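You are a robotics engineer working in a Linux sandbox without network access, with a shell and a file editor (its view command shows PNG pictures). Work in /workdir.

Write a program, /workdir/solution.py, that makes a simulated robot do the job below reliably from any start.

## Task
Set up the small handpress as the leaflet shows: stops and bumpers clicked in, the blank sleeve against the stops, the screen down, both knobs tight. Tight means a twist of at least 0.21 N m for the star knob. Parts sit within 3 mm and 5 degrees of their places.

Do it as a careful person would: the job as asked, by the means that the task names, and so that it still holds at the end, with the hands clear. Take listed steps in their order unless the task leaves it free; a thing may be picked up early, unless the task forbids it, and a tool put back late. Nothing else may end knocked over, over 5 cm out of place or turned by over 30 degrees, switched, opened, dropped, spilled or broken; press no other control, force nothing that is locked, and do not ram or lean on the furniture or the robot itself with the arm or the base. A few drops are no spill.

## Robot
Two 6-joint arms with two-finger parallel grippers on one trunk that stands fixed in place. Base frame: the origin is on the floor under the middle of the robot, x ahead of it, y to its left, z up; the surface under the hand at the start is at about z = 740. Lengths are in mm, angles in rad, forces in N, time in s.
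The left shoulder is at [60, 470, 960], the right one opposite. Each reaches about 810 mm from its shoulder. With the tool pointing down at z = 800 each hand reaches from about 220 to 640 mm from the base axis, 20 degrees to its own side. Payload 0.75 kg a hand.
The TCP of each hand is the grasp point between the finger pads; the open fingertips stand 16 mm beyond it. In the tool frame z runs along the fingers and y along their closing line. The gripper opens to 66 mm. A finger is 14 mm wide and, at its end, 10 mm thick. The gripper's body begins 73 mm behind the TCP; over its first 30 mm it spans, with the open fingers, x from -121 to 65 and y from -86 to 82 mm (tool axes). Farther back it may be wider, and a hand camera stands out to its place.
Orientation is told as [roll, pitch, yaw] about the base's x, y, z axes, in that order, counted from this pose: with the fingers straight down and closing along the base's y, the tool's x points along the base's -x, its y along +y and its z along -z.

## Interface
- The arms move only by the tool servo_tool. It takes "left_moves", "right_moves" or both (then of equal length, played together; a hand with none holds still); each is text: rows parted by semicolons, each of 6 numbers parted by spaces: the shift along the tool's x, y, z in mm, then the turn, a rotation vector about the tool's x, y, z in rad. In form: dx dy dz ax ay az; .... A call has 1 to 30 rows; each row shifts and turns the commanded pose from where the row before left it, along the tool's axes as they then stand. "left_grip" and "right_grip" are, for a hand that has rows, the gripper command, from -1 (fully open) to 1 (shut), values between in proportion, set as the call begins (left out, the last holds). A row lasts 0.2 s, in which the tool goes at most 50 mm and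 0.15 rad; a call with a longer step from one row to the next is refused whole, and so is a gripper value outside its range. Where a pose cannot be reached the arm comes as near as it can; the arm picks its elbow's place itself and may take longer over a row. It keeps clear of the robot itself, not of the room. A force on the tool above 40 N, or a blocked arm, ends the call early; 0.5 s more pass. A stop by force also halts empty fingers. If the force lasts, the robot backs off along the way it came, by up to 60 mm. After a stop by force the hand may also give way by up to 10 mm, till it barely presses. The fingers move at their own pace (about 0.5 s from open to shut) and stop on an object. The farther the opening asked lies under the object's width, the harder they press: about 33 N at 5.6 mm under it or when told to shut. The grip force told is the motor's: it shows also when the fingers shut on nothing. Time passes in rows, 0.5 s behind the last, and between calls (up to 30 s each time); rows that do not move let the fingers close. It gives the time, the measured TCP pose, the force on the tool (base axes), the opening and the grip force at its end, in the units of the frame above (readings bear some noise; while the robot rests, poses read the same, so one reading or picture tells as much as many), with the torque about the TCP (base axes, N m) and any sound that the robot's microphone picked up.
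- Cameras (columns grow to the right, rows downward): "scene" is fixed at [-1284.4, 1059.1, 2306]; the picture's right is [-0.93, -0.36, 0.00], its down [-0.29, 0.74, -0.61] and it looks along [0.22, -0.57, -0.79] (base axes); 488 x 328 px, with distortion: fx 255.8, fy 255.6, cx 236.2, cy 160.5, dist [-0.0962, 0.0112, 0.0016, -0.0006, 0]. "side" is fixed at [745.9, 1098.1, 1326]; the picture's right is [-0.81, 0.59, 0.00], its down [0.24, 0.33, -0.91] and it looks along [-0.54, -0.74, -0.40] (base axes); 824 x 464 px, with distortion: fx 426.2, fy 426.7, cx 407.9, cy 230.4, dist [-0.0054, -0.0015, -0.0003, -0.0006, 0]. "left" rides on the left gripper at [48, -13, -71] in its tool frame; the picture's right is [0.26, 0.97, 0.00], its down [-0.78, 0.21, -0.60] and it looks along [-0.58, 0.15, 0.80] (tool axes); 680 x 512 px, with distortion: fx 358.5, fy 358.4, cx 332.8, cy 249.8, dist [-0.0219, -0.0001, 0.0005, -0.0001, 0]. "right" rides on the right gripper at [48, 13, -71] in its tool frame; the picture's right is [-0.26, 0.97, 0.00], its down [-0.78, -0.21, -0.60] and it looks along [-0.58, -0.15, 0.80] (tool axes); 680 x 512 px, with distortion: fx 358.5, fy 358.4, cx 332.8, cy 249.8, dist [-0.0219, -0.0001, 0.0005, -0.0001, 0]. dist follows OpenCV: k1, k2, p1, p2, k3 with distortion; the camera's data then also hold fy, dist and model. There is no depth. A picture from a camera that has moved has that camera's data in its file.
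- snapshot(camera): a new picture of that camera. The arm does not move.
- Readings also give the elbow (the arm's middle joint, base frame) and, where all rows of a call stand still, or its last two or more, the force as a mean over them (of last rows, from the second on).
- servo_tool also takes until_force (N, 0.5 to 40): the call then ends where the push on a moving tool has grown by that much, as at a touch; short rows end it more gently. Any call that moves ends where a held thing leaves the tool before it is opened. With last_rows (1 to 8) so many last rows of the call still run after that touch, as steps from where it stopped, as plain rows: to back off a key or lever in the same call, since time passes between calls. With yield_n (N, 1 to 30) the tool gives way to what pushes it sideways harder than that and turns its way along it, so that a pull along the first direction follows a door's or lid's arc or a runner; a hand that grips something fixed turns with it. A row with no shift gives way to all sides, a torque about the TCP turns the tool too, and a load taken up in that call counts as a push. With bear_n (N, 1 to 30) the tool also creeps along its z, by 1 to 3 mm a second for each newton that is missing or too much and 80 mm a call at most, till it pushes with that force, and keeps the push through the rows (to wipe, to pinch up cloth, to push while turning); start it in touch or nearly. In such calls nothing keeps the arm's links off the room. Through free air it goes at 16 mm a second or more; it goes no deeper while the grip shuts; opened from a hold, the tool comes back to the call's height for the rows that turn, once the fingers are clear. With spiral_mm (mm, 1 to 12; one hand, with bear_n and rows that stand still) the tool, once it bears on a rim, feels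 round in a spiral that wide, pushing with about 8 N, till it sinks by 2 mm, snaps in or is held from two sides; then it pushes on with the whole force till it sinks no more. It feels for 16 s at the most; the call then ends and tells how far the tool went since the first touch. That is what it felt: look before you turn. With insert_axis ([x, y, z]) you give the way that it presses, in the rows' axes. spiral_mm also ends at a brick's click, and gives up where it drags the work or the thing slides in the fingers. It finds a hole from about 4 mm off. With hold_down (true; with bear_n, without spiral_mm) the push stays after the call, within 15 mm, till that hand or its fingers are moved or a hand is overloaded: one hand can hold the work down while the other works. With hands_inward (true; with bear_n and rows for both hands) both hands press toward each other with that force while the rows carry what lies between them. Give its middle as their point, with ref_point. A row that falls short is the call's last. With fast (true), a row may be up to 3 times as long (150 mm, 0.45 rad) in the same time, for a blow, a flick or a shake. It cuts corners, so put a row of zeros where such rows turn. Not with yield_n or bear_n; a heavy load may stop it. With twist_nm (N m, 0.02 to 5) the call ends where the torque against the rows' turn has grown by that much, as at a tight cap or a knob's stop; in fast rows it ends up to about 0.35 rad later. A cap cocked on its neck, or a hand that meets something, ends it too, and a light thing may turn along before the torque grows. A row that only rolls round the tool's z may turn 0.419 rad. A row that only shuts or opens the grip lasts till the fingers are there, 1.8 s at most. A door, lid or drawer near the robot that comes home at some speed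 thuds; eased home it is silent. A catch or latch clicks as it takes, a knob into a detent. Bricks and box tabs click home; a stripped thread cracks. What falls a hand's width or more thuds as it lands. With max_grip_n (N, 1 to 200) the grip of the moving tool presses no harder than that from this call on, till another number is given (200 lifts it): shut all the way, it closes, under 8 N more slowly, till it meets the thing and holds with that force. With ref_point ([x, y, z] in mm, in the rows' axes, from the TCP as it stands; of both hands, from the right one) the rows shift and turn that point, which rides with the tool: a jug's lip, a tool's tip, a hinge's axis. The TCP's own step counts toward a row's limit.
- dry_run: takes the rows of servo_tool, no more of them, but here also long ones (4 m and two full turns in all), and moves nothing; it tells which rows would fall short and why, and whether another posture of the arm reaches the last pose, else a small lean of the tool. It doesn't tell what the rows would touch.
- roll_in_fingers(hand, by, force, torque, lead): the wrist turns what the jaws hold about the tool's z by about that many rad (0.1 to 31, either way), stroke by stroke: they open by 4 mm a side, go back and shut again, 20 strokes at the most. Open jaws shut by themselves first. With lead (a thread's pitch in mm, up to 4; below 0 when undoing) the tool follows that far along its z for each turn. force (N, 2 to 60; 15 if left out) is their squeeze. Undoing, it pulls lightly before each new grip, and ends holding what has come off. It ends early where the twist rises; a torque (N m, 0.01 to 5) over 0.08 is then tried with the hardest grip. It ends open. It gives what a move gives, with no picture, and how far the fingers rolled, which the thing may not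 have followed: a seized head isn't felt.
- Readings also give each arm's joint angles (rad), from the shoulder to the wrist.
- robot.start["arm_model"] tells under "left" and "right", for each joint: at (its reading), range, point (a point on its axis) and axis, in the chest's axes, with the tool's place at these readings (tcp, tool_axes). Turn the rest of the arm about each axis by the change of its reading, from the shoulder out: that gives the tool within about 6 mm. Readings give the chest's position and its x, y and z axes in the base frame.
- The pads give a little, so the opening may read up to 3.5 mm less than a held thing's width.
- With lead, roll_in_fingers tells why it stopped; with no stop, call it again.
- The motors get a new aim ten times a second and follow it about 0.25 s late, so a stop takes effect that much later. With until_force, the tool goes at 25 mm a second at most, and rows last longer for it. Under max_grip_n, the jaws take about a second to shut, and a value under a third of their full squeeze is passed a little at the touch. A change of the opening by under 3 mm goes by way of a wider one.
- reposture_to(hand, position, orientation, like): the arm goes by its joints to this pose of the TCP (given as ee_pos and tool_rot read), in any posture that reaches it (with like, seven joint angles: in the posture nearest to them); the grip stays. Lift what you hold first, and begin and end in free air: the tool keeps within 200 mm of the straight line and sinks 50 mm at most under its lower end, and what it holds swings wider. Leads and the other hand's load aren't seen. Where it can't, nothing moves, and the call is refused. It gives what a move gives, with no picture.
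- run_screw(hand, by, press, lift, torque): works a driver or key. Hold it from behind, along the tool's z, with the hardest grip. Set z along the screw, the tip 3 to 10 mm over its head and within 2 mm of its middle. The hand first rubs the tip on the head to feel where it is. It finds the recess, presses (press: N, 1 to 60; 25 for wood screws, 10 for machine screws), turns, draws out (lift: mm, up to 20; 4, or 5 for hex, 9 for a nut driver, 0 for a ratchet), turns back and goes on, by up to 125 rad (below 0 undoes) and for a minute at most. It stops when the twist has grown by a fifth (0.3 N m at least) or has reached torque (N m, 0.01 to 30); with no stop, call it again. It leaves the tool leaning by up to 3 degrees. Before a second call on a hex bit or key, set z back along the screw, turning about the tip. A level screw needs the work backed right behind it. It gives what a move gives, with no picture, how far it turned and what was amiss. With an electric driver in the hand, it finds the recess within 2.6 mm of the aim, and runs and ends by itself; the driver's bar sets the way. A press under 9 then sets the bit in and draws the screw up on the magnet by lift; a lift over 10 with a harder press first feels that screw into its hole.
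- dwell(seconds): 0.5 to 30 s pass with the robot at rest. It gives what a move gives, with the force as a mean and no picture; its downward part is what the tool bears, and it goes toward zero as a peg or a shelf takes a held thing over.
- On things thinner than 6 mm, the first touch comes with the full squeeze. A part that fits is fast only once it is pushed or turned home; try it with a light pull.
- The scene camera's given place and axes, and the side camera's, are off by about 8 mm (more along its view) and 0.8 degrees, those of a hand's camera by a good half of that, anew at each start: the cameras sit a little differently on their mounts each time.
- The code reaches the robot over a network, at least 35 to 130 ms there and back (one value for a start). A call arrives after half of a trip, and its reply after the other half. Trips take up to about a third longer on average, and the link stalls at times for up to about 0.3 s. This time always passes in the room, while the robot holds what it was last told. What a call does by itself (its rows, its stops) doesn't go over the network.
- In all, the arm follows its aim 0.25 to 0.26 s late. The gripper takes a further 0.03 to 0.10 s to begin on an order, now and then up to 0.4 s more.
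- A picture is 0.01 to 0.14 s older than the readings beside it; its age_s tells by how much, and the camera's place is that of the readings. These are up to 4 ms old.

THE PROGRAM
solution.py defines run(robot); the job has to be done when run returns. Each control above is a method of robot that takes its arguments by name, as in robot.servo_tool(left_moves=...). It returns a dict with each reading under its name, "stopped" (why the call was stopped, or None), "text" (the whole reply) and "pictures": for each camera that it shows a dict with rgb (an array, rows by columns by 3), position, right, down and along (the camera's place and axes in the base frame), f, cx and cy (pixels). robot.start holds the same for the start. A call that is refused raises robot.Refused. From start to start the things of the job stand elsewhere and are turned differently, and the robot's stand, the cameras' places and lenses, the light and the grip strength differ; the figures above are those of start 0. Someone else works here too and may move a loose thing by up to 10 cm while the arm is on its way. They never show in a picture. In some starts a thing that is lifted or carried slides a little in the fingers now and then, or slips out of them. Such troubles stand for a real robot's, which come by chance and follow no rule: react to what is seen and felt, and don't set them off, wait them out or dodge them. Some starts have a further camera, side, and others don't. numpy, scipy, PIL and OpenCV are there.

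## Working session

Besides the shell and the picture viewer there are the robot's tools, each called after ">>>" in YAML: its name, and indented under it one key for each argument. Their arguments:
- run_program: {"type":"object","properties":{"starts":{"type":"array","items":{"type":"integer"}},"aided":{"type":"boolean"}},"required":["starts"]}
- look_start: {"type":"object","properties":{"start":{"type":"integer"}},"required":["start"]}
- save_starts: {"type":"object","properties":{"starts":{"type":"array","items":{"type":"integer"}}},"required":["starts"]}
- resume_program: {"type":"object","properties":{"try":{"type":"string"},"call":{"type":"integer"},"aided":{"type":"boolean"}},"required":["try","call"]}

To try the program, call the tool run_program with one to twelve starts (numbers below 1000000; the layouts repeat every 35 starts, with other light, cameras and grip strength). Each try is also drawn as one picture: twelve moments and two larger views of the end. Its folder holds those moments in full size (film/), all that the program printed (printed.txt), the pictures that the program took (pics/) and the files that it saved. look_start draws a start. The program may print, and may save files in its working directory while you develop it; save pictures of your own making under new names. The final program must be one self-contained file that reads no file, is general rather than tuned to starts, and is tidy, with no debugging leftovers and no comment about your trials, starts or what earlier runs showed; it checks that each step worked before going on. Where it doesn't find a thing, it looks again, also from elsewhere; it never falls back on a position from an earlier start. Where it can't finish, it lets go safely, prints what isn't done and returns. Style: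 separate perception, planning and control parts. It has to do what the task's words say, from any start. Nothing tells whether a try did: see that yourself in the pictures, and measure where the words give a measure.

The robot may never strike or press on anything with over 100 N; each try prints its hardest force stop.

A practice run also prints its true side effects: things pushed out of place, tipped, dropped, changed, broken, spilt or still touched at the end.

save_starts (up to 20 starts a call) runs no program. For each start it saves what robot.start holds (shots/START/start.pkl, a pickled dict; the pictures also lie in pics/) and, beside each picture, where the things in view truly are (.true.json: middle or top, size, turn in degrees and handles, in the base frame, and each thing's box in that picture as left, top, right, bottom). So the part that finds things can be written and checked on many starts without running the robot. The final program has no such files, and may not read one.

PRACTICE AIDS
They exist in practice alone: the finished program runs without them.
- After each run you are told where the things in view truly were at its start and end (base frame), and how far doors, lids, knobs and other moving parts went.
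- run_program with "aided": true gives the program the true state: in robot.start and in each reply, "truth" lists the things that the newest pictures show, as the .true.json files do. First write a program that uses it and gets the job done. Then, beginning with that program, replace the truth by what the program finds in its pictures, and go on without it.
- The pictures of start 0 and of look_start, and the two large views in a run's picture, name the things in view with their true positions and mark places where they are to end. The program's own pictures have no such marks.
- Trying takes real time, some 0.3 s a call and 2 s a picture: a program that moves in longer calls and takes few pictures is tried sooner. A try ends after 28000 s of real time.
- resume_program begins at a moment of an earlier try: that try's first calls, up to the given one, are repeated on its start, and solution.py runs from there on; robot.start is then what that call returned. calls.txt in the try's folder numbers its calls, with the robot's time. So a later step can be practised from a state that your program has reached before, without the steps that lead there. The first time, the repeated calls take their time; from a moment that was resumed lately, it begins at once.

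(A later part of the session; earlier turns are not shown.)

View /workdir/v/m0.png

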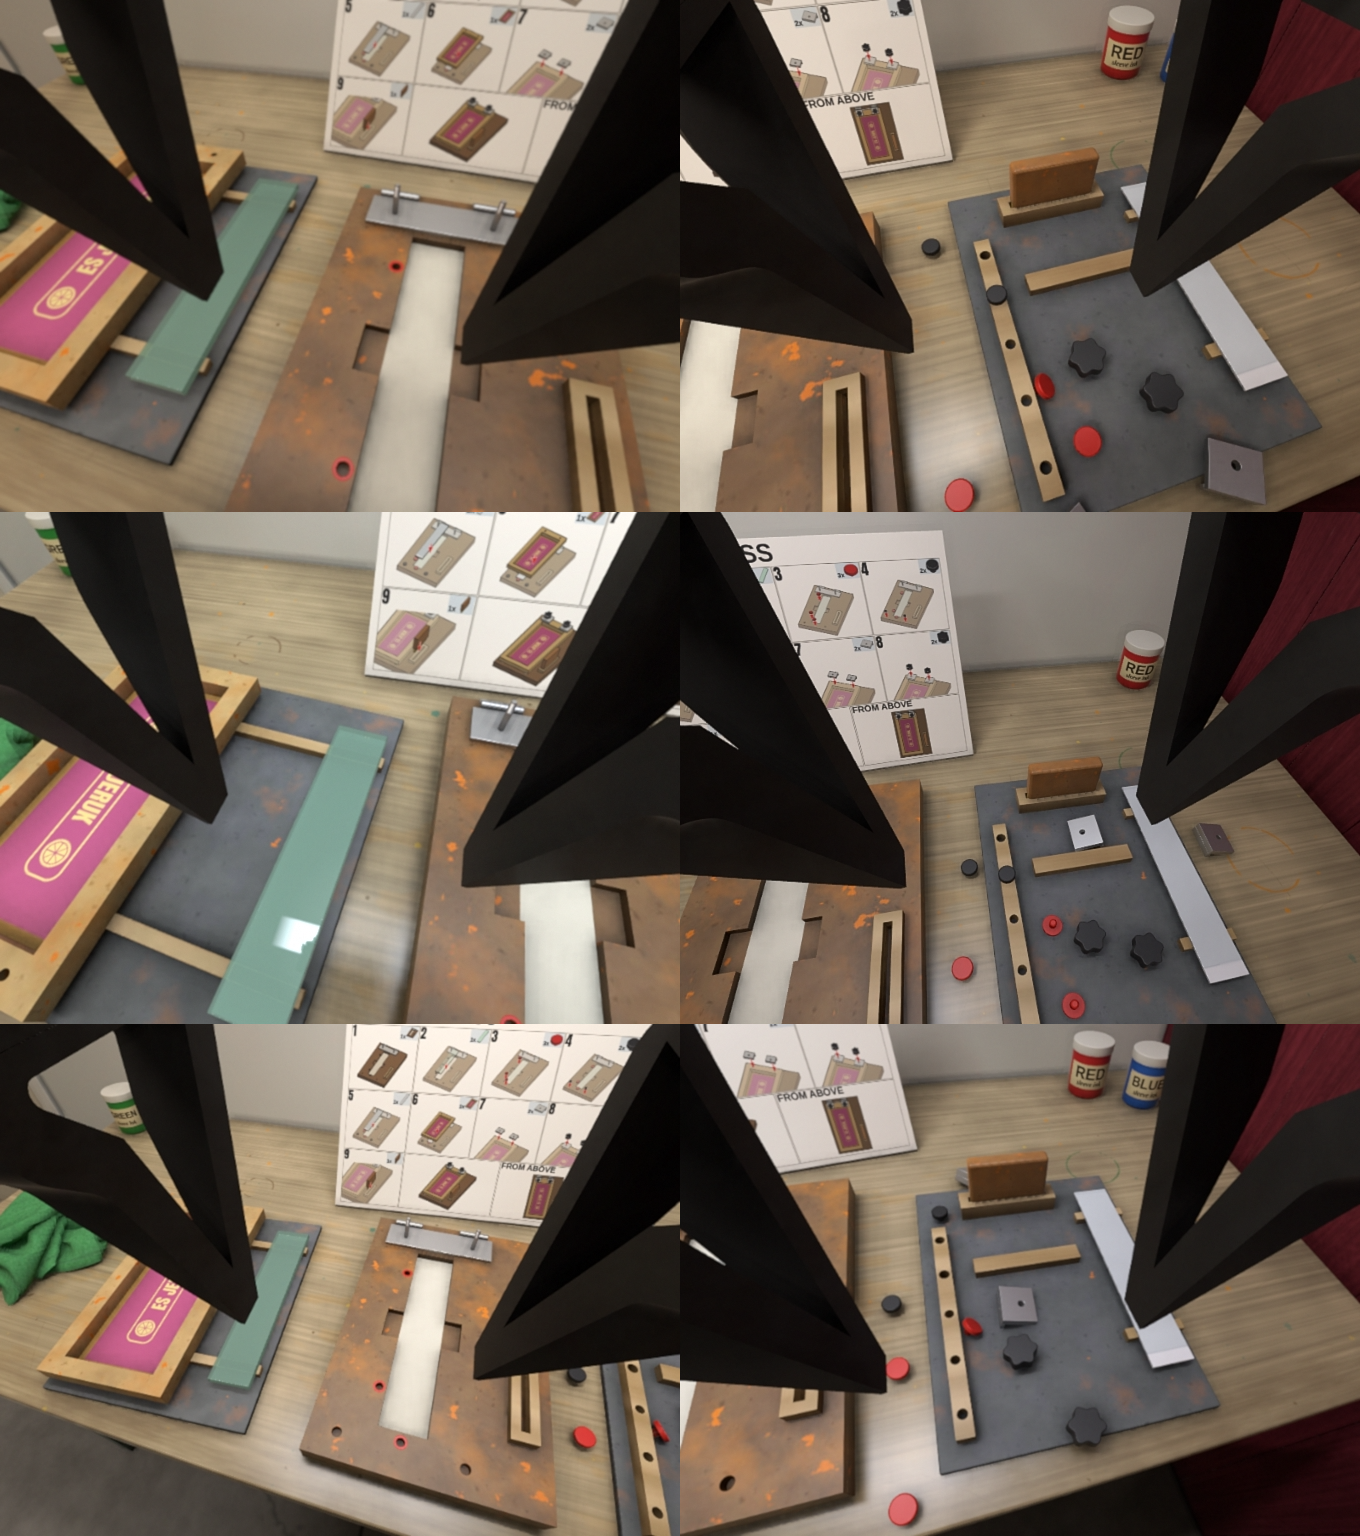

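View /workdir/v/m1.png

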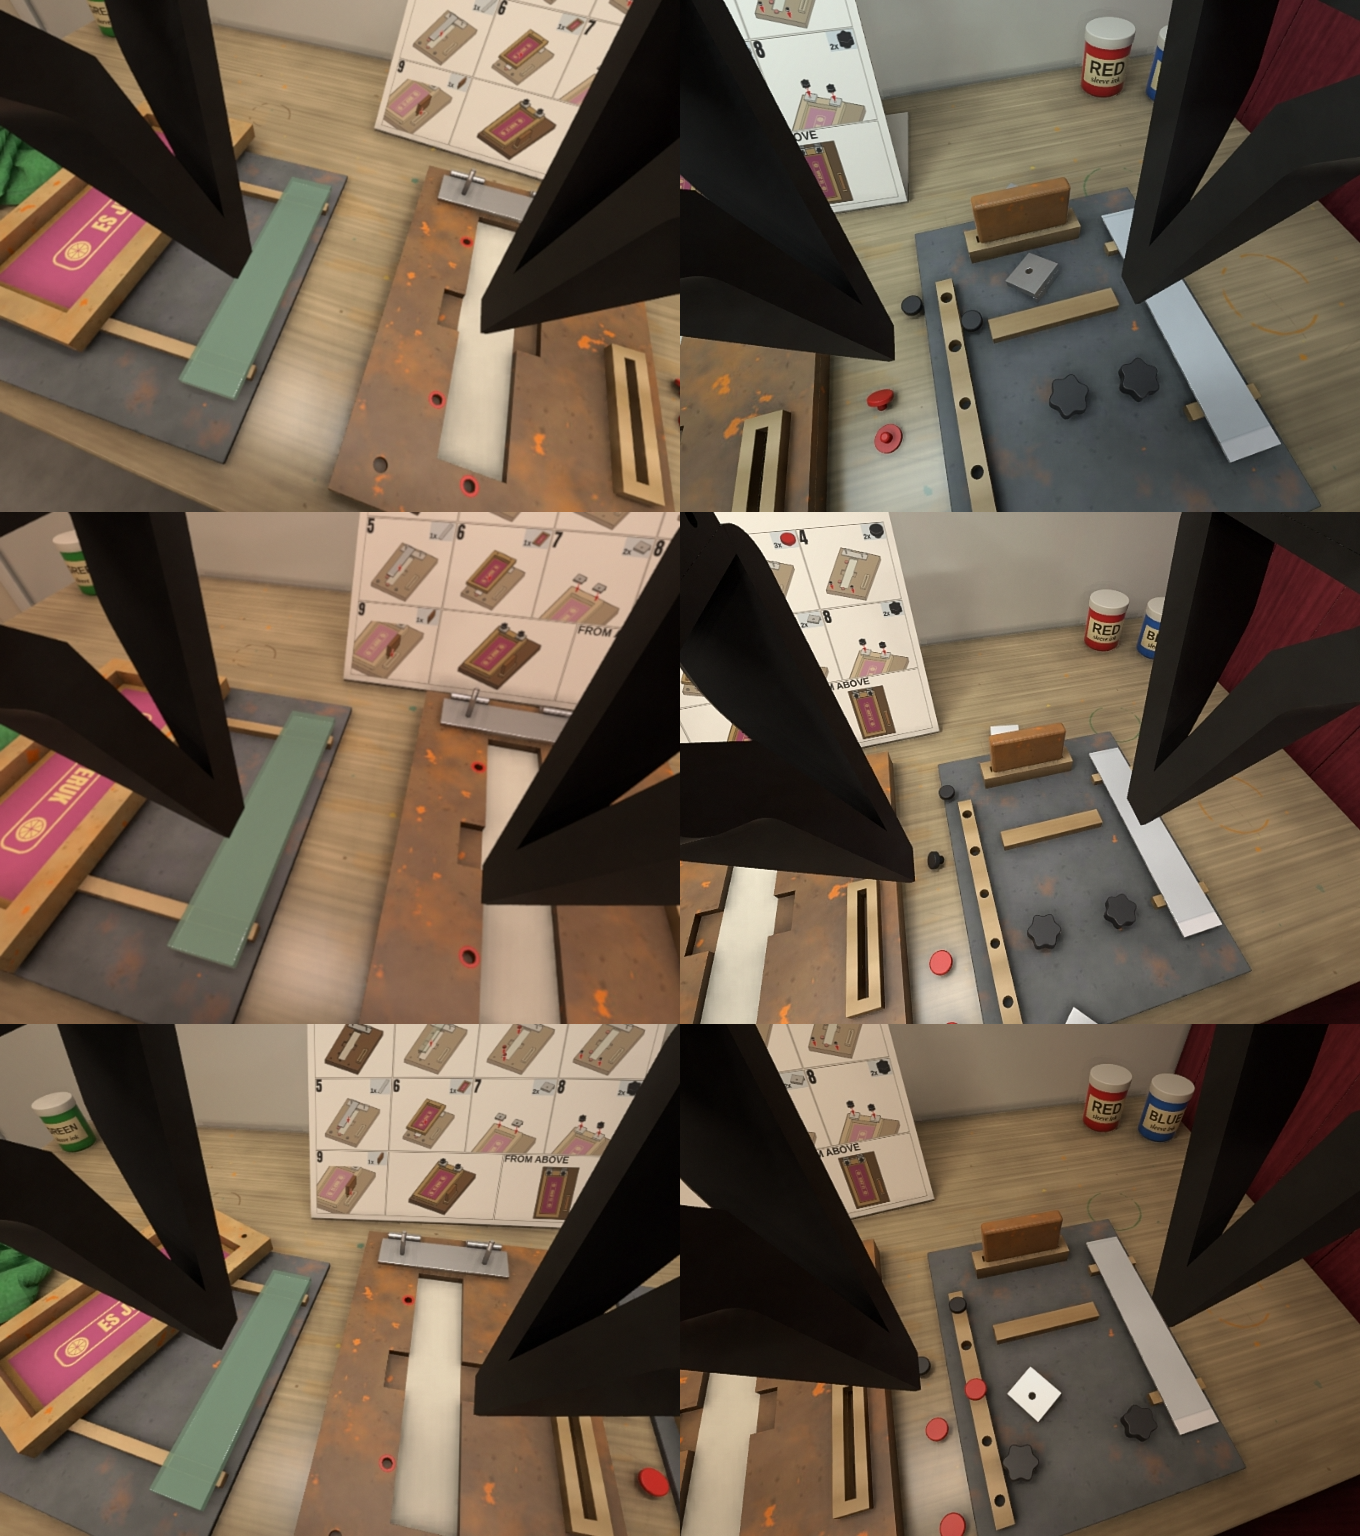

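>>> look_start:
  start: 12

```text
t: 0.0
left_ee_pos: [338.5, 100.1, 1011.2]
left_tool_rot: [0.014, 0.009, -0.002]
left_wrist_force: [0.0, -0.1, -0.4]
left_ft_torque: [0.03, 0.02, 0.0]
left_gripper_width: 65.8
left_finger_force: 0.1
left_joint angles: [0.927, 0.379, 0.0, 1.211, 0.0, 1.567, 0.923]
left_elbow: [157.6, 336.3, 1216.8]
right_ee_pos: [379.6, -243.0, 1050.4]
right_tool_rot: [-0.009, 0.012, 0.004]
right_wrist_force: [-0.7, -0.5, -0.4]
right_ft_torque: [-0.02, 0.0, 0.0]
right_gripper_width: 66.1
right_finger_force: 0.1
right_joint angles: [0.618, 0.12, 0.0, 1.452, 0.0, 1.585, 0.614]
right_elbow: [138.4, -414.9, 1251.6]
chest position: [0.1, 0.0, 960.0]
chest axes: [[1.0, 0.0004, 0.0], [-0.0004, 1.0, 0.0], [0.0, 0.0, 1.0]]
pictures: runs/003_start12/pics/000_scene.png, runs/003_start12/pics/000_right.png, runs/003_start12/pics/000_left.png, runs/003_start12/pics/000_side.png
```

```bash
cd /workdir; python3 -c "
from PIL import Image
W=Image.new('RGB',(680*2*1,512*3))
for i,s in enumerate([12,18,10]):
    W.paste(Image.open(f'shots/{s}/pics/000_left.png').rotate(180),(0,512*i))
    W.paste(Image.open(f'shots/{s}/pics/000_right.png').rotate(180),(680,512*i))
W.save(f'v/m3.png')
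"
python3 - <<'E'
import json,collections
C=collections.Counter()
for s in range(35):
    T={}
    for c in ['scene','side','left','right']:
        try: d=json.load(open(f'/workdir/shots/{s}/pics/000_{c}.true.json'))
        except: continue
        for t in d['things']:
            T[(t['name'],tuple(t['centre']))]=t
    print(s,' '.join('%s(%d,%d,%d|%d)'%(t['name'].split()[-1][:2],*t['centre'],t['tilt']) for t in T.values() if t['name'] in ('register stop','screen bumper','clamp jaw','star knob')))
    for t in T.values():
        if 'tilt' in t: C[(t['name'],t['tilt'],t['centre'][2])]+=1
for k in sorted(C): print(k,C[k])
E
```

```text
0 ja(288,-357,748|0) ja(279,-223,750|15) st(339,-254,754|0) st(389,-233,754|48) st(332,-151,746|0) bu(481,-216,761|0) bu(565,-163,747|0) kn(400,-277,759|0) kn(356,-325,759|0)
1 ja(540,-375,752|14) ja(506,-544,744|14) st(360,-308,754|180) st(437,-306,754|180) st(412,-207,746|0) bu(497,-265,761|0) bu(520,-224,747|0) kn(415,-339,759|0) kn(391,-392,759|0)
2 ja(477,-184,752|14) ja(697,-181,748|28) st(323,-57,746|0) st(438,-61,746|0) st(462,-133,754|48) bu(511,-59,747|0) bu(627,-124,755|0) kn(422,-174,759|0) kn(343,-210,759|0)
3 ja(548,-372,752|14) ja(655,-383,748|0) st(467,-215,746|48) st(438,-218,746|180) bu(514,-304,755|0) bu(550,-250,747|0) kn(426,-367,759|0) kn(423,-426,759|0)
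4 ja(286,-360,748|0) ja(659,-383,744|14) st(321,-251,746|0) st(382,-252,746|0) bu(490,-261,747|56) bu(572,-286,755|0) kn(379,-353,759|0) kn(377,-433,759|0)
5 ja(415,-262,752|14) ja(488,-476,744|14) st(324,-161,746|0) st(408,-161,746|0) st(432,-205,760|0) bu(476,-154,747|0) bu(532,-205,761|0) kn(355,-230,759|0) kn(358,-349,759|0)
6 ja(384,-465,744|14) ja(283,-290,750|13) st(344,-150,746|0) st(433,-172,746|0) bu(482,-205,761|0) bu(547,-152,747|0) kn(377,-265,759|0) kn(368,-319,759|0)
7 ja(672,-341,744|14) ja(290,-401,749|20) st(371,-280,755|47) st(442,-264,760|0) bu(541,-226,747|0) bu(584,-242,755|0) kn(352,-328,759|0) kn(421,-372,759|0)
8 ja(330,-403,748|0) ja(480,-541,744|14) st(389,-202,746|0) st(515,-217,746|0) bu(539,-278,755|0) bu(620,-215,747|56) kn(402,-338,759|0) kn(483,-401,759|0)
9 ja(634,-191,752|14) ja(471,-496,744|14) st(377,-192,754|0) st(432,-154,746|0) st(501,-159,746|0) bu(520,-210,761|0) bu(557,-161,747|0) kn(394,-262,759|0) kn(443,-325,759|0)
10 ja(473,-417,744|14) ja(523,-287,758|5) st(319,-98,746|180) st(412,-104,746|0) st(432,-155,760|0) bu(498,-133,755|0) bu(552,-107,747|0) kn(393,-223,759|0) kn(377,-283,759|0)
11 ja(288,-361,752|30) ja(626,-394,748|0) st(332,-253,754|0) st(427,-159,746|0) st(445,-230,760|0) bu(472,-155,747|0) kn(383,-283,759|0) kn(375,-350,759|0)
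12 ja(650,-236,744|14) ja(598,-401,752|14) st(343,-201,746|0) st(421,-207,746|0) st(477,-212,746|0) bu(559,-278,761|0) bu(565,-199,747|0) kn(437,-315,759|0) kn(474,-408,759|0)
13 ja(629,-154,744|14) ja(505,-497,744|14) st(300,-243,754|0) st(336,-192,754|0) st(423,-153,746|180) bu(464,-212,761|0) bu(547,-221,755|0) kn(392,-289,759|0) kn(325,-333,759|0)
14 ja(467,-267,759|6) ja(476,-496,744|14) st(293,-167,746|0) st(382,-205,760|0) st(432,-205,760|0) bu(489,-174,747|0) bu(532,-205,761|0) kn(377,-265,759|0) kn(359,-330,759|0)
15 ja(502,-316,752|14) ja(705,-389,748|0) st(344,-270,754|0) st(425,-221,746|0) st(482,-255,760|0) bu(525,-220,747|56) bu(568,-275,755|56) kn(443,-319,759|0) kn(427,-383,759|0)
16 ja(334,-338,752|14) ja(669,-312,744|14) st(331,-171,746|48) st(382,-205,760|0) st(467,-166,746|0) bu(511,-160,747|0) bu(581,-194,755|0) kn(402,-262,759|0) kn(394,-316,759|0)
17 ja(482,-583,744|14) ja(682,-366,744|14) st(317,-256,746|0) st(382,-305,760|0) st(432,-305,760|0) bu(482,-305,761|0) bu(507,-258,747|0) kn(415,-377,759|0) kn(377,-433,759|0)
18 ja(573,-255,759|7) ja(607,-477,744|14) st(407,-231,754|0) st(498,-244,754|180) st(532,-205,760|0) bu(585,-160,747|0) bu(679,-162,747|0) kn(477,-265,759|0) kn(515,-330,759|0)
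19 ja(429,-434,744|14) ja(645,-268,748|0) st(377,-102,746|0) st(424,-104,746|0) bu(482,-155,761|0) bu(524,-101,747|0) kn(353,-208,759|0) kn(360,-272,759|0)
20 ja(664,-334,744|14) ja(447,-151,744|14) st(313,-231,754|0) st(388,-159,746|0) st(432,-248,754|0) bu(482,-205,761|0) bu(540,-223,755|0) kn(377,-265,759|0) kn(342,-319,759|0)
21 ja(488,-351,752|14) ja(336,-343,749|28) st(305,2,746|0) st(442,-152,746|0) st(487,-164,746|180) bu(532,-205,761|0) bu(603,-160,747|0) kn(447,-271,759|0) kn(427,-333,759|0)
22 ja(493,-260,762|0) ja(620,-255,752|14) st(271,-224,746|0) st(397,-214,746|0) st(467,-200,746|0) bu(516,-195,747|0) bu(566,-286,758|90) kn(323,-304,759|0) kn(317,-371,759|0)
23 ja(339,-237,752|14) ja(679,-207,744|14) st(320,-112,754|48) st(358,-51,746|0) st(443,-124,754|48) bu(492,-56,747|0) bu(580,-90,755|0) kn(393,-169,759|0) kn(394,-237,759|0)
24 ja(507,-541,744|14) ja(356,-390,752|14) st(480,-294,754|0) st(511,-198,746|0) bu(529,-210,747|56) kn(408,-321,759|0) kn(465,-342,759|0)
25 ja(667,-306,744|14) ja(492,-335,760|0) st(302,-248,754|0) st(390,-185,754|0) st(469,-156,746|0) bu(482,-205,761|0) bu(586,-209,755|180) kn(377,-265,759|0) kn(433,-285,759|0)
26 ja(474,-368,760|0) ja(644,-307,748|0) st(344,-163,746|0) st(376,-223,760|0) st(388,-160,746|0) bu(487,-161,747|0) bu(521,-255,755|56) kn(366,-283,759|0) kn(390,-340,759|0)
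27 ja(621,-307,748|0) ja(389,-480,744|14) st(399,-153,746|0) st(459,-172,746|180) bu(496,-172,747|0) kn(363,-278,759|0) kn(336,-333,759|0)
28 ja(461,-271,758|8) ja(403,-493,744|14) st(305,-165,746|48) st(394,-149,746|0) st(452,-157,746|0) bu(502,-144,747|0) bu(532,-141,747|180) kn(322,-230,759|0) kn(377,-333,759|0)
29 ja(286,-250,749|27) ja(638,-152,748|0) st(325,-109,746|0) st(381,-193,760|0) st(503,-127,746|0) bu(481,-190,761|0) bu(574,-111,747|0) kn(407,-238,759|0) kn(357,-310,759|0)
30 ja(448,-441,744|14) ja(645,-332,752|14) st(285,-150,746|0) st(407,-96,746|180) st(451,-154,760|0) bu(502,-114,747|0) bu(551,-154,761|0) kn(411,-202,759|0) kn(397,-282,759|0)
31 ja(330,-275,752|14) ja(659,-270,748|0) st(371,-100,746|0) st(345,-112,746|180) st(419,-106,746|0) bu(570,-145,747|0) kn(409,-225,759|0) kn(388,-296,759|0)
32 ja(441,-428,752|14) ja(637,-379,751|19) st(305,-309,754|48) st(317,-255,746|0) st(447,-269,746|48) bu(482,-305,761|0) bu(563,-289,755|0) kn(377,-365,759|0) kn(377,-433,759|0)
33 ja(635,-367,748|28) ja(300,-215,747|16) st(267,-284,746|0) st(384,-260,760|0) st(413,-202,746|0) bu(490,-223,747|56) bu(553,-217,747|56) kn(380,-320,759|0) kn(303,-399,759|0)
34 ja(533,-280,752|14) ja(660,-352,744|14) st(382,-205,760|0) st(435,-182,754|0) bu(482,-205,761|0) bu(552,-170,747|0) kn(321,-302,759|0) kn(395,-319,759|0)
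('blank sleeve', 0, 759.0) 35
('clamp jaw', 0, 748.0) 11
('clamp jaw', 0, 760.0) 2
('clamp jaw', 0, 762.0) 1
('clamp jaw', 5, 758.0) 1
('clamp jaw', 6, 759.0) 1
('clamp jaw', 7, 759.0) 1
('clamp jaw', 8, 758.0) 1
('clamp jaw', 13, 750.0) 1
('clamp jaw', 14, 744.0) 26
('clamp jaw', 14, 752.0) 16
('clamp jaw', 15, 750.0) 1
('clamp jaw', 16, 747.0) 1
('clamp jaw', 19, 751.0) 1
('clamp jaw', 20, 749.0) 1
('clamp jaw', 27, 749.0) 1
('clamp jaw', 28, 748.0) 2
('clamp jaw', 28, 749.0) 1
('clamp jaw', 30, 752.0) 1
('fittings board', 0, 754.0) 32
('glass platen', 0, 762.0) 35
('press bed', 0, 761.0) 35
('register stop', 0, 746.0) 47
('register stop', 0, 754.0) 13
('register stop', 0, 760.0) 16
('register stop', 47, 755.0) 1
('register stop', 48, 746.0) 4
('register stop', 48, 754.0) 5
('register stop', 180, 746.0) 7
('register stop', 180, 754.0) 3
('screen board', 0, 749.0) 19
('screen bumper', 0, 747.0) 27
('screen bumper', 0, 755.0) 11
('screen bumper', 0, 761.0) 17
('screen bumper', 56, 747.0) 6
('screen bumper', 56, 755.0) 2
('screen bumper', 90, 758.0) 1
('screen bumper', 180, 747.0) 1
('screen bumper', 180, 755.0) 1
('sleeve screen', 0, 768.0) 35
('small squeegee', 0, 787.0) 35
('star knob', 0, 759.0) 70
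```

View /workdir/v/m3.png

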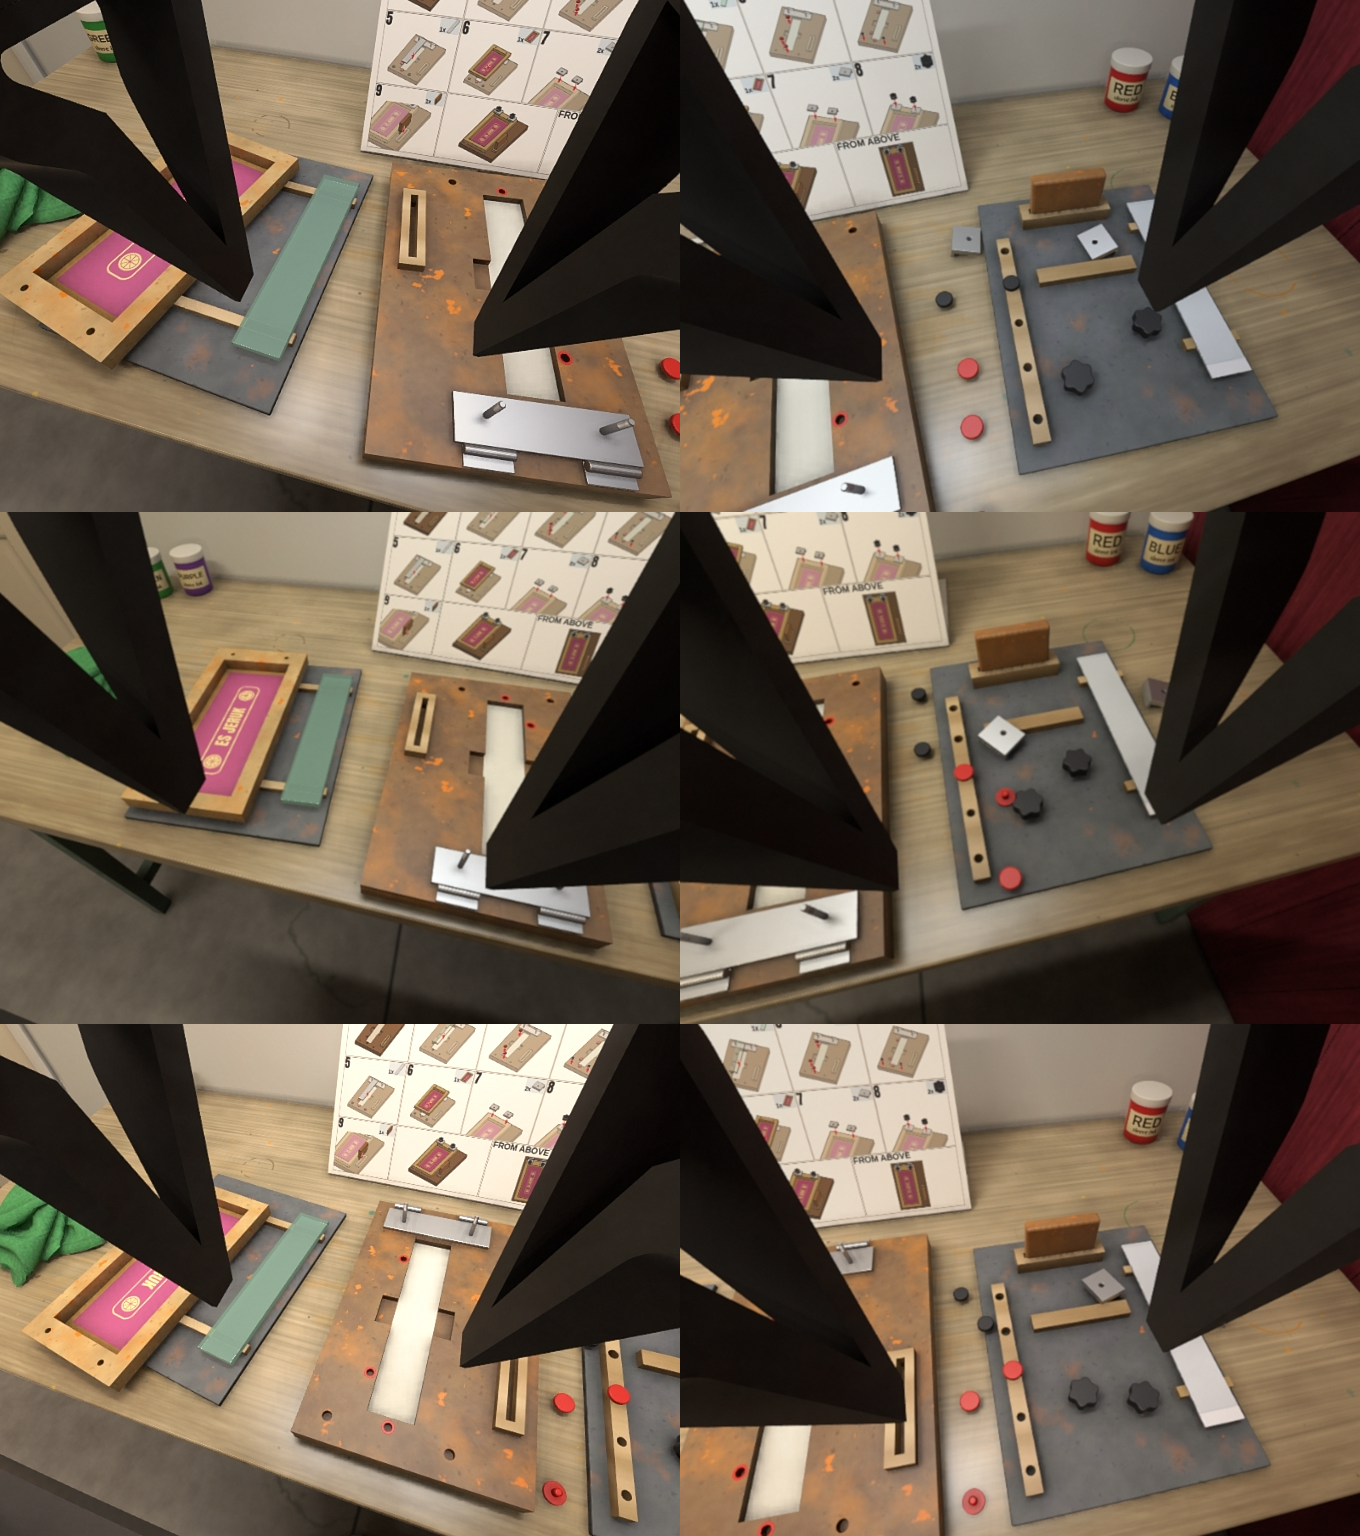

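View /workdir/runs/003_start12/pics/000_left.png

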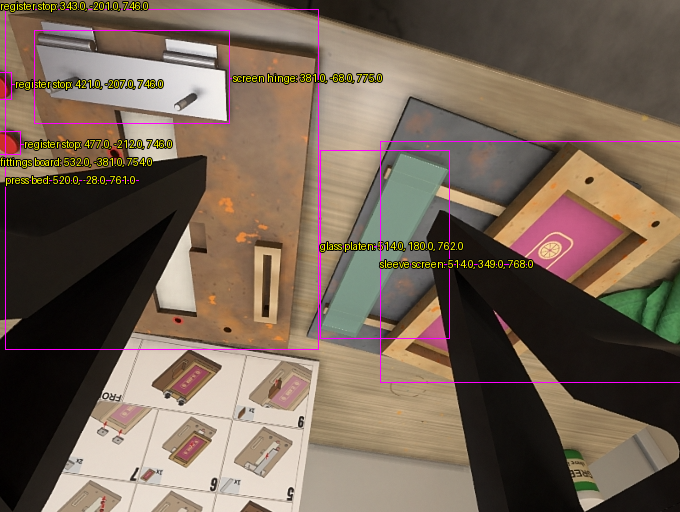

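```bash
cd /workdir; ls -R runs | head -30; cat > solution.py <<'E'
import numpy as np, pickle
from scipy.spatial.transform import Rotation as Rot
R0=np.diag([-1.,1,-1])
def rotm(rpy): return Rot.from_euler('xyz',rpy).as_matrix()@R0
def run(robot):
    st=robot.start
    print([k for k in dir(robot) if not k.startswith('_')])
    print(st.get('truth'))
    cmd={h:(np.array(st[h+'_ee_pos']),rotm(st[h+'_tool_rot'])) for h in('left','right')}
    log=[]
    def go(h,p,rpy,**k):
        p0,Ra=cmd[h]; Rb=rotm(rpy); p=np.array(p,float)
        rv=Rot.from_matrix(Ra.T@Rb).as_rotvec()
        n=int(max(1,np.ceil(np.linalg.norm(p-p0)/30),np.ceil(np.linalg.norm(rv)/0.12)))
        rows=[];R=Ra
        for i in range(n):
            rows.append(' '.join('%.4f'%v for v in [*(R.T@(p-p0)/n),*(rv/n)])); R=R@Rot.from_rotvec(rv/n).as_matrix()
        r=robot.servo_tool(**{h+'_moves':';'.join(rows)},**k)
        cmd[h]=(p,Rb)
        print(h,'cmd',p,rpy,'->',r[h+'_ee_pos'],r[h+'_tool_rot'],r[h+'_wrist_force'],r['stopped'],list(r['pictures']))
        return r
    def snap(h):
        r=robot.snapshot(camera=h); print(r['text']); print(r.get('truth')); return r
    r=go('right',[400,-300,1000],[0,0,0]); print(r['text'])
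    go('left',[560,60,1000],[0,-0.5,0],left_grip=-1); snap('left')
    go('left',[620,30,980],[0,-0.6,-0.25]); snap('left')
    go('left',[640,0,930],[0,-0.6,-0.25]); snap('left')
    go('left',[640,60,1000],[0,-0.6,-0.25]); snap('left')
    go('left',[640,-40,1000],[0,-0.6,-0.25]); snap('left')
    go('left',[400,0,900],[0,0,0]); snap('left')
    go('left',[480,0,850],[0,0,0]); snap('left')
    go('left',[400,0,900],[0,0.5,0]); snap('left')
    go('left',[400,330,900],[0,0.5,0]); snap('left')
    go('right',[380,-230,820],[0,0,0]); snap('right')
    go('right',[290,-350,810],[0,0,0]); snap('right')
    go('right',[400,-300,900],[0,0.5,0]); snap('right')
E
```

```text
runs:
003_start12

runs/003_start12:
pics

runs/003_start12/pics:
000_left.json
000_left.png
000_right.json
000_right.png
000_scene.json
000_scene.png
000_side.json
000_side.png
```

>>> run_program:
  starts: [0]
  aided: true

```text
start 0: the program ran to its end; ended at 23 s after 25 calls; force stops 0; side effects: none; picture: runs/004_start0/film.png
truly, at the start (base frame, mm): press bed middle [435.0, 9.0, 761.0], turned -90.0 degrees; glass platen middle [479.0, 224.0, 762.0], turned -88.0 degrees; blank sleeve middle [462.0, -418.0, 759.0], turned 0.0 degrees; sleeve screen middle [475.0, 363.0, 768.0], turned -88.0 degrees; clamp jaw middle [288.0, -357.0, 748.0], turned 58.0 degrees; clamp jaw middle [279.0, -223.0, 750.0], turned 21.0 degrees; small squeegee middle [587.0, -306.0, 787.0], turned -90.0 degrees; register stop middle [339.0, -254.0, 754.0], turned -103.0 degrees; register stop middle [389.0, -233.0, 754.0], turned 74.0 degrees; register stop middle [332.0, -151.0, 746.0], turned 35.0 degrees; screen bumper middle [481.0, -216.0, 761.0], turned -90.0 degrees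; screen bumper middle [565.0, -163.0, 747.0], turned -65.0 degrees; star knob middle [400.0, -277.0, 759.0], turned -94.0 degrees; star knob middle [356.0, -325.0, 759.0], turned 7.0 degrees; fittings board middle [462.0, -321.0, 754.0], turned -90.0 degrees; screen hinge middle [577.0, 35.0, 775.0], turned to -0.0 degrees (shut 0.0, open 65.0)
truly, at the end (base frame, mm): press bed middle [435.0, 9.0, 761.0], turned -90.0 degrees; glass platen middle [479.0, 224.0, 762.0], turned -88.0 degrees; blank sleeve middle [462.0, -418.0, 759.0], turned 0.0 degrees; sleeve screen middle [475.0, 363.0, 768.0], turned -88.0 degrees; clamp jaw middle [288.0, -357.0, 748.0], turned 58.0 degrees; clamp jaw middle [279.0, -223.0, 750.0], turned 21.0 degrees; small squeegee middle [587.0, -306.0, 787.0], turned -90.0 degrees; register stop middle [339.0, -254.0, 754.0], turned -103.0 degrees; register stop middle [389.0, -233.0, 754.0], turned 74.0 degrees; register stop middle [332.0, -151.0, 746.0], turned 35.0 degrees; screen bumper middle [481.0, -216.0, 761.0], turned -90.0 degrees; screen bumper middle [565.0, -163.0, 747.0], turned -65.0 degrees; star knob middle [400.0, -277.0, 759.0], turned -94.0 degrees; star knob middle [356.0, -325.0, 759.0], turned 7.0 degrees; fittings board middle [462.0, -321.0, 754.0], turned -90.0 degrees; screen board middle [476.0, 321.0, 749.0], turned -88.0 degrees
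truly, parts that move: screen hinge turns from 0 (shut) to 65 (open) degrees: -0 at the start, -0 to -0 on the way, -0 at the end
, 748.0], [463.0, 526.0, 745.0], [577.0, 575.0, 771.0], [589.0, 736.0, 747.0]], 'top_z': 813.0}]
right cmd [ 400. -300.  900.] [0, 0.5, 0] -> [397.9, -300.5, 901.0] [0.005, 0.494, 0.008] [-4.9, -1.4, 0.4] None []
taken
[{'name': 'press bed', 'centre': [435.0, 9.0, 761.0], 'size': [240.0, 360.0, 42.0], 'yaw': -90.0, 'tilt': 0, 'foot_top_z': [740.0, 782.0]}, {'name': 'glass platen', 'centre': [479.0, 224.0, 762.0], 'size': [50.0, 252.0, 9.0], 'yaw': -88.0, 'tilt': 0, 'foot_top_z': [758.0, 767.0]}, {'name': 'blank sleeve', 'centre': [462.0, -418.0, 759.0], 'size': [250.0, 44.0, 3.0], 'yaw': 0.0, 'tilt': 0, 'foot_top_z': [758.0, 761.0]}, {'name': 'sleeve screen', 'centre': [475.0, 363.0, 768.0], 'size': [160.0, 320.0, 20.0], 'yaw': -88.0, 'tilt': 0, 'foot_top_z': [758.0, 778.0]}, {'name': 'clamp jaw', 'centre': [288.0, -357.0, 748.0], 'size': [42.0, 36.0, 16.0], 'yaw': 58.0, 'tilt': 0, 'foot_top_z': [740.0, 756.0]}, {'name': 'clamp jaw', 'centre': [279.0, -223.0, 750.0], 'size': [42.0, 36.0, 16.0], 'yaw': 21.0, 'tilt': 15, 'foot_top_z': [735.0, 765.0]}, {'name': 'small squeegee', 'centre': [587.0, -306.0, 787.0], 'size': [94.0, 18.0, 73.0], 'yaw': -90.0, 'tilt': 0, 'foot_top_z': [751.0, 824.0]}, {'name': 'register stop', 'centre': [339.0, -254.0, 754.0], 'size': [22.0, 22.0, 13.0], 'yaw': -103.0, 'tilt': 0, 'foot_top_z': [748.0, 761.0]}, {'name': 'register stop', 'centre': [389.0, -233.0, 754.0], 'size': [22.0, 22.0, 13.0], 'yaw': 74.0, 'tilt': 48, 'foot_top_z': [741.0, 768.0]}, {'name': 'register stop', 'centre': [332.0, -151.0, 746.0], 'size': [22.0, 22.0, 13.0], 'yaw': 35.0, 'tilt': 0, 'foot_top_z': [740.0, 753.0]}, {'name': 'screen bumper', 'centre':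 [481.0, -216.0, 761.0], 'size': [20.0, 20.0, 14.0], 'yaw': -90.0, 'tilt': 0, 'foot_top_z': [753.0, 768.0]}, {'name': 'screen bumper', 'centre': [565.0, -163.0, 747.0], 'size': [20.0, 20.0, 14.0], 'yaw': -65.0, 'tilt': 0, 'foot_top_z': [740.0, 754.0]}, {'name': 'star knob', 'centre': [400.0, -277.0, 759.0], 'size': [32.0, 32.0, 23.0], 'yaw': -94.0, 'tilt': 0, 'foot_top_z': [748.0, 771.0]}, {'name': 'star knob', 'centre': [356.0, -325.0, 759.0], 'size': [32.0, 32.0, 23.0], 'yaw': 7.0, 'tilt': 0, 'foot_top_z': [748.0, 771.0]}, {'name': 'fittings board', 'centre': [462.0, -321.0, 754.0], 'size': [260.0, 340.0, 29.0], 'yaw': -90.0, 'tilt': 0, 'foot_top_z': [740.0, 769.0]}, {'name': 'screen board', 'centre': [476.0, 321.0, 749.0], 'size': [260.0, 340.0, 18.0], 'yaw': -88.0, 'tilt': 0, 'foot_top_z': [740.0, 758.0]}]
```

```bash
cd /workdir; ls runs/004_start0 runs/004_start0/pics; grep -v "^\[{" runs/004_start0/printed.txt | cut -c1-600; cat runs/004_start0/calls.txt | cut -c1-200 | head; python3 - <<'E'
import ast
for l in open('/workdir/runs/004_start0/printed.txt'):
    if l.startswith('[{'):
        for t in ast.literal_eval(l):
            if t['name'] not in ('clamp jaw','register stop','screen bumper','star knob','glass platen','blank sleeve','sleeve screen','press bed','small squeegee','fittings board','screen board'): print(t)
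E
```

```text
runs/004_start0:
calls.txt
film
film.png
pics
printed.txt
solution.py

runs/004_start0/pics:
000_left.json
000_left.png
000_right.json
000_right.png
000_scene.json
000_scene.png
000_side.json
000_side.png
003_left.json
003_left.png
005_left.json
005_left.png
008_left.json
008_left.png
010_left.json
010_left.png
012_left.json
012_left.png
014_left.json
014_left.png
017_left.json
017_left.png
019_left.json
019_left.png
021_left.json
021_left.png
024_right.json
024_right.png
026_right.json
026_right.png
028_right.json
028_right.png
['Refused', 'start']
right cmd [ 400. -300. 1000.] [0, 0, 0] -> [401.7, -299.3, 996.8] [-0.003, 0.014, 0.0] [5.6, 2.9, 0.7] None []
t: 1.5
left_ee_pos: [345.8, 66.4, 960.9]
left_tool_rot: [0.011, 0.009, -0.005]
left_wrist_force: [1.9, -1.7, 1.0]
left_ft_torque: [0.06, 0.09, 0.02]
left_gripper_width: 66.3
left_finger_force: 0.1
left_joint angles: [0.955, 0.511, 0.0, 1.164, 0.002, 1.48, 0.948]
left_elbow: [174.5, 308.5, 1192.4]
right_ee_pos: [401.7, -299.3, 996.8]
right_tool_rot: [-0.003, 0.014, 0.0]
right_wrist_force: [5.6, 2.9, 0.7]
right_ft_torque: [-0.06, 0.09, 0.02]
right_gripper_width: 65.7
right_finger_force: 0.1
right_joint angles: [0.463, 0.103, 0.0, 1.655, 0.003, 1.398, 0.461]
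right_elbow: [140.8, -429.5, 1250.5]
right joints allow a turn about the tool's z of: [2.443, -3.491]
chest position: [0.1, 0.1, 960.1]
chest axes: [[1.0, 0.0, 0.0], [0.0, 1.0, 0.0], [0.0, 0.0, 1.0]]
left cmd [ 560.   60. 1000.] [0, -0.5, 0] -> [536.3, 60.8, 998.0] [-0.01, -0.441, 0.007] [-2.8, 3.3, -0.8] None []
taken
left cmd [620.  30. 980.] [0, -0.6, -0.25] -> [537.9, 59.2, 997.3] [-0.007, -0.448, -0.014] [-2.1, 0.8, 1.2] None []
taken
left cmd [640.   0. 930.] [0, -0.6, -0.25] -> [540.2, 56.9, 988.1] [-0.005, -0.446, -0.017] [-1.1, 1.0, 2.0] None []
taken
left cmd [ 640.   60. 1000.] [0, -0.6, -0.25] -> [539.7, 113.7, 1043.5] [0.007, -0.436, -0.016] [5.6, -5.0, 0.7] None []
taken
left cmd [ 640.  -40. 1000.] [0, -0.6, -0.25] -> [540.9, 99.3, 1056.3] [-0.012, -0.447, -0.012] [-1.9, 2.1, -0.3] None []
taken
left cmd [400.   0. 900.] [0, 0, 0] -> [288.0, 82.0, 984.5] [0.043, 0.138, 0.23] [4.1, -6.5, 0.8] None []
taken
left cmd [480.   0. 850.] [0, 0, 0] -> [353.9, 103.0, 932.8] [0.029, 0.143, 0.236] [-3.8, 4.6, -0.1] None []
taken
left cmd [400.   0. 900.] [0, 0.5, 0] -> [285.6, 84.2, 992.5] [0.035, 0.63, 0.248] [-3.8, 4.0, -1.0] None []
taken
left cmd [400. 330. 900.] [0, 0.5, 0] -> [214.4, 402.1, 1001.2] [0.017, 0.641, 0.242] [3.9, 0.1, -0.5] None []
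taken
right cmd [ 380. -230.  820.] [0, 0, 0] -> [382.1, -228.1, 826.3] [0.007, -0.005, 0.002] [0.8, -0.5, 1.2] None []
taken
right cmd [ 290. -350.  810.] [0, 0, 0] -> [291.8, -347.7, 809.2] [-0.002, 0.007, 0.004] [3.7, 1.3, -1.8] None []
taken
right cmd [ 400. -300.  900.] [0, 0.5, 0] -> [397.9, -300.5, 901.0] [0.005, 0.494, 0.008] [-4.9, -1.4, 0.4] None []
taken
1 1.5 s servo_tool
2 3.7 s servo_tool
3 3.8 s snapshot
4 4.6 s servo_tool
5 4.7 s snapshot
6 5.5 s servo_tool
7 5.6 s snapshot
8 7.0 s servo_tool
9 7.1 s snapshot
10 7.9 s servo_tool
{'name': 'screen hinge', 'centre': [577.0, 35.0, 775.0], 'moves': 'turns', 'axis': [-0.01, 1.0, 0.0], 'pivot': [602.0, 10.0, 777.0], 'now': -0.0, 'shut_open': [0.0, 65.0]}
{'name': 'screen hinge', 'centre': [577.0, 35.0, 775.0], 'moves': 'turns', 'axis': [-0.01, 1.0, 0.0], 'pivot': [602.0, 10.0, 777.0], 'now': -0.0, 'shut_open': [0.0, 65.0]}
{'name': 'screen hinge', 'centre': [577.0, 35.0, 775.0], 'moves': 'turns', 'axis': [-0.01, 1.0, 0.0], 'pivot': [602.0, 10.0, 777.0], 'now': -0.0, 'shut_open': [0.0, 65.0]}
{'name': 'screen hinge', 'centre': [577.0, 35.0, 775.0], 'moves': 'turns', 'axis': [-0.01, 1.0, 0.0], 'pivot': [602.0, 10.0, 777.0], 'now': -0.0, 'shut_open': [0.0, 65.0]}
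{'name': 'screen hinge', 'centre': [577.0, 35.0, 775.0], 'moves': 'turns', 'axis': [-0.01, 1.0, 0.0], 'pivot': [602.0, 10.0, 777.0], 'now': -0.0, 'shut_open': [0.0, 65.0]}
{'name': 'screen hinge', 'centre': [577.0, 35.0, 775.0], 'moves': 'turns', 'axis': [-0.01, 1.0, 0.0], 'pivot': [602.0, 10.0, 777.0], 'now': -0.0, 'shut_open': [0.0, 65.0]}
{'name': 'screen hinge', 'centre': [577.0, 35.0, 775.0], 'moves': 'turns', 'axis': [-0.01, 1.0, 0.0], 'pivot': [602.0, 10.0, 777.0], 'now': -0.0, 'shut_open': [0.0, 65.0]}
{'name': 'screen hinge', 'centre': [577.0, 35.0, 775.0], 'moves': 'turns', 'axis': [-0.01, 1.0, 0.0], 'pivot': [602.0, 10.0, 777.0], 'now': -0.0, 'shut_open': [0.0, 65.0]}
{'name': 'screen hinge', 'centre': [577.0, 35.0, 775.0], 'moves': 'turns', 'axis': [-0.01, 1.0, 0.0], 'pivot': [602.0, 10.0, 777.0], 'now': -0.0, 'shut_open': [0.0, 65.0]}
{'name': 'screen hinge', 'centre': [577.0, 35.0, 775.0], 'moves': 'turns', 'axis': [-0.01, 1.0, 0.0], 'pivot': [602.0, 10.0, 777.0], 'now': -0.0, 'shut_open': [0.0, 65.0]}
{'name': 'green t-shirt', 'centre': [498.0, 637.0, 766.0], 'corners': [[388.0, 671.0, 748.0], [463.0, 526.0, 745.0], [577.0, 575.0, 771.0], [589.0, 736.0, 747.0]], 'top_z': 813.0}
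```

```bash
cd /workdir; cat > mont.py <<'E'
import sys
from PIL import Image, ImageDraw
def mont(files,out,cols=2,scale=1.0,rot=True):
    ims=[]
    for f in files:
        im=Image.open(f).convert('RGB')
        if rot and ('_left' in f or '_right' in f): im=im.rotate(180)
        im=im.resize((int(im.width*scale),int(im.height*scale)),Image.LANCZOS)
        ImageDraw.Draw(im).text((3,3),f.split('/')[-1],fill=(255,255,0))
        ims.append(im)
    w=max(i.width for i in ims);h=max(i.height for i in ims)
    rows=(len(ims)+cols-1)//cols
    W=Image.new('RGB',(w*cols,h*rows))
    for k,im in enumerate(ims): W.paste(im,((k%cols)*w,(k//cols)*h))
    W.save(out)
if __name__=='__main__':
    mont(sys.argv[4:],sys.argv[1],int(sys.argv[2]),float(sys.argv[3]))
E
p=runs/004_start0/pics; python3 mont.py v/a.png 2 1 $p/008_left.png $p/012_left.png $p/024_right.png $p/026_right.png $p/019_left.png $p/028_right.png; python3 mont.py v/b.png 1 2.2 $p/008_left.png
```

```text
(no output)
```

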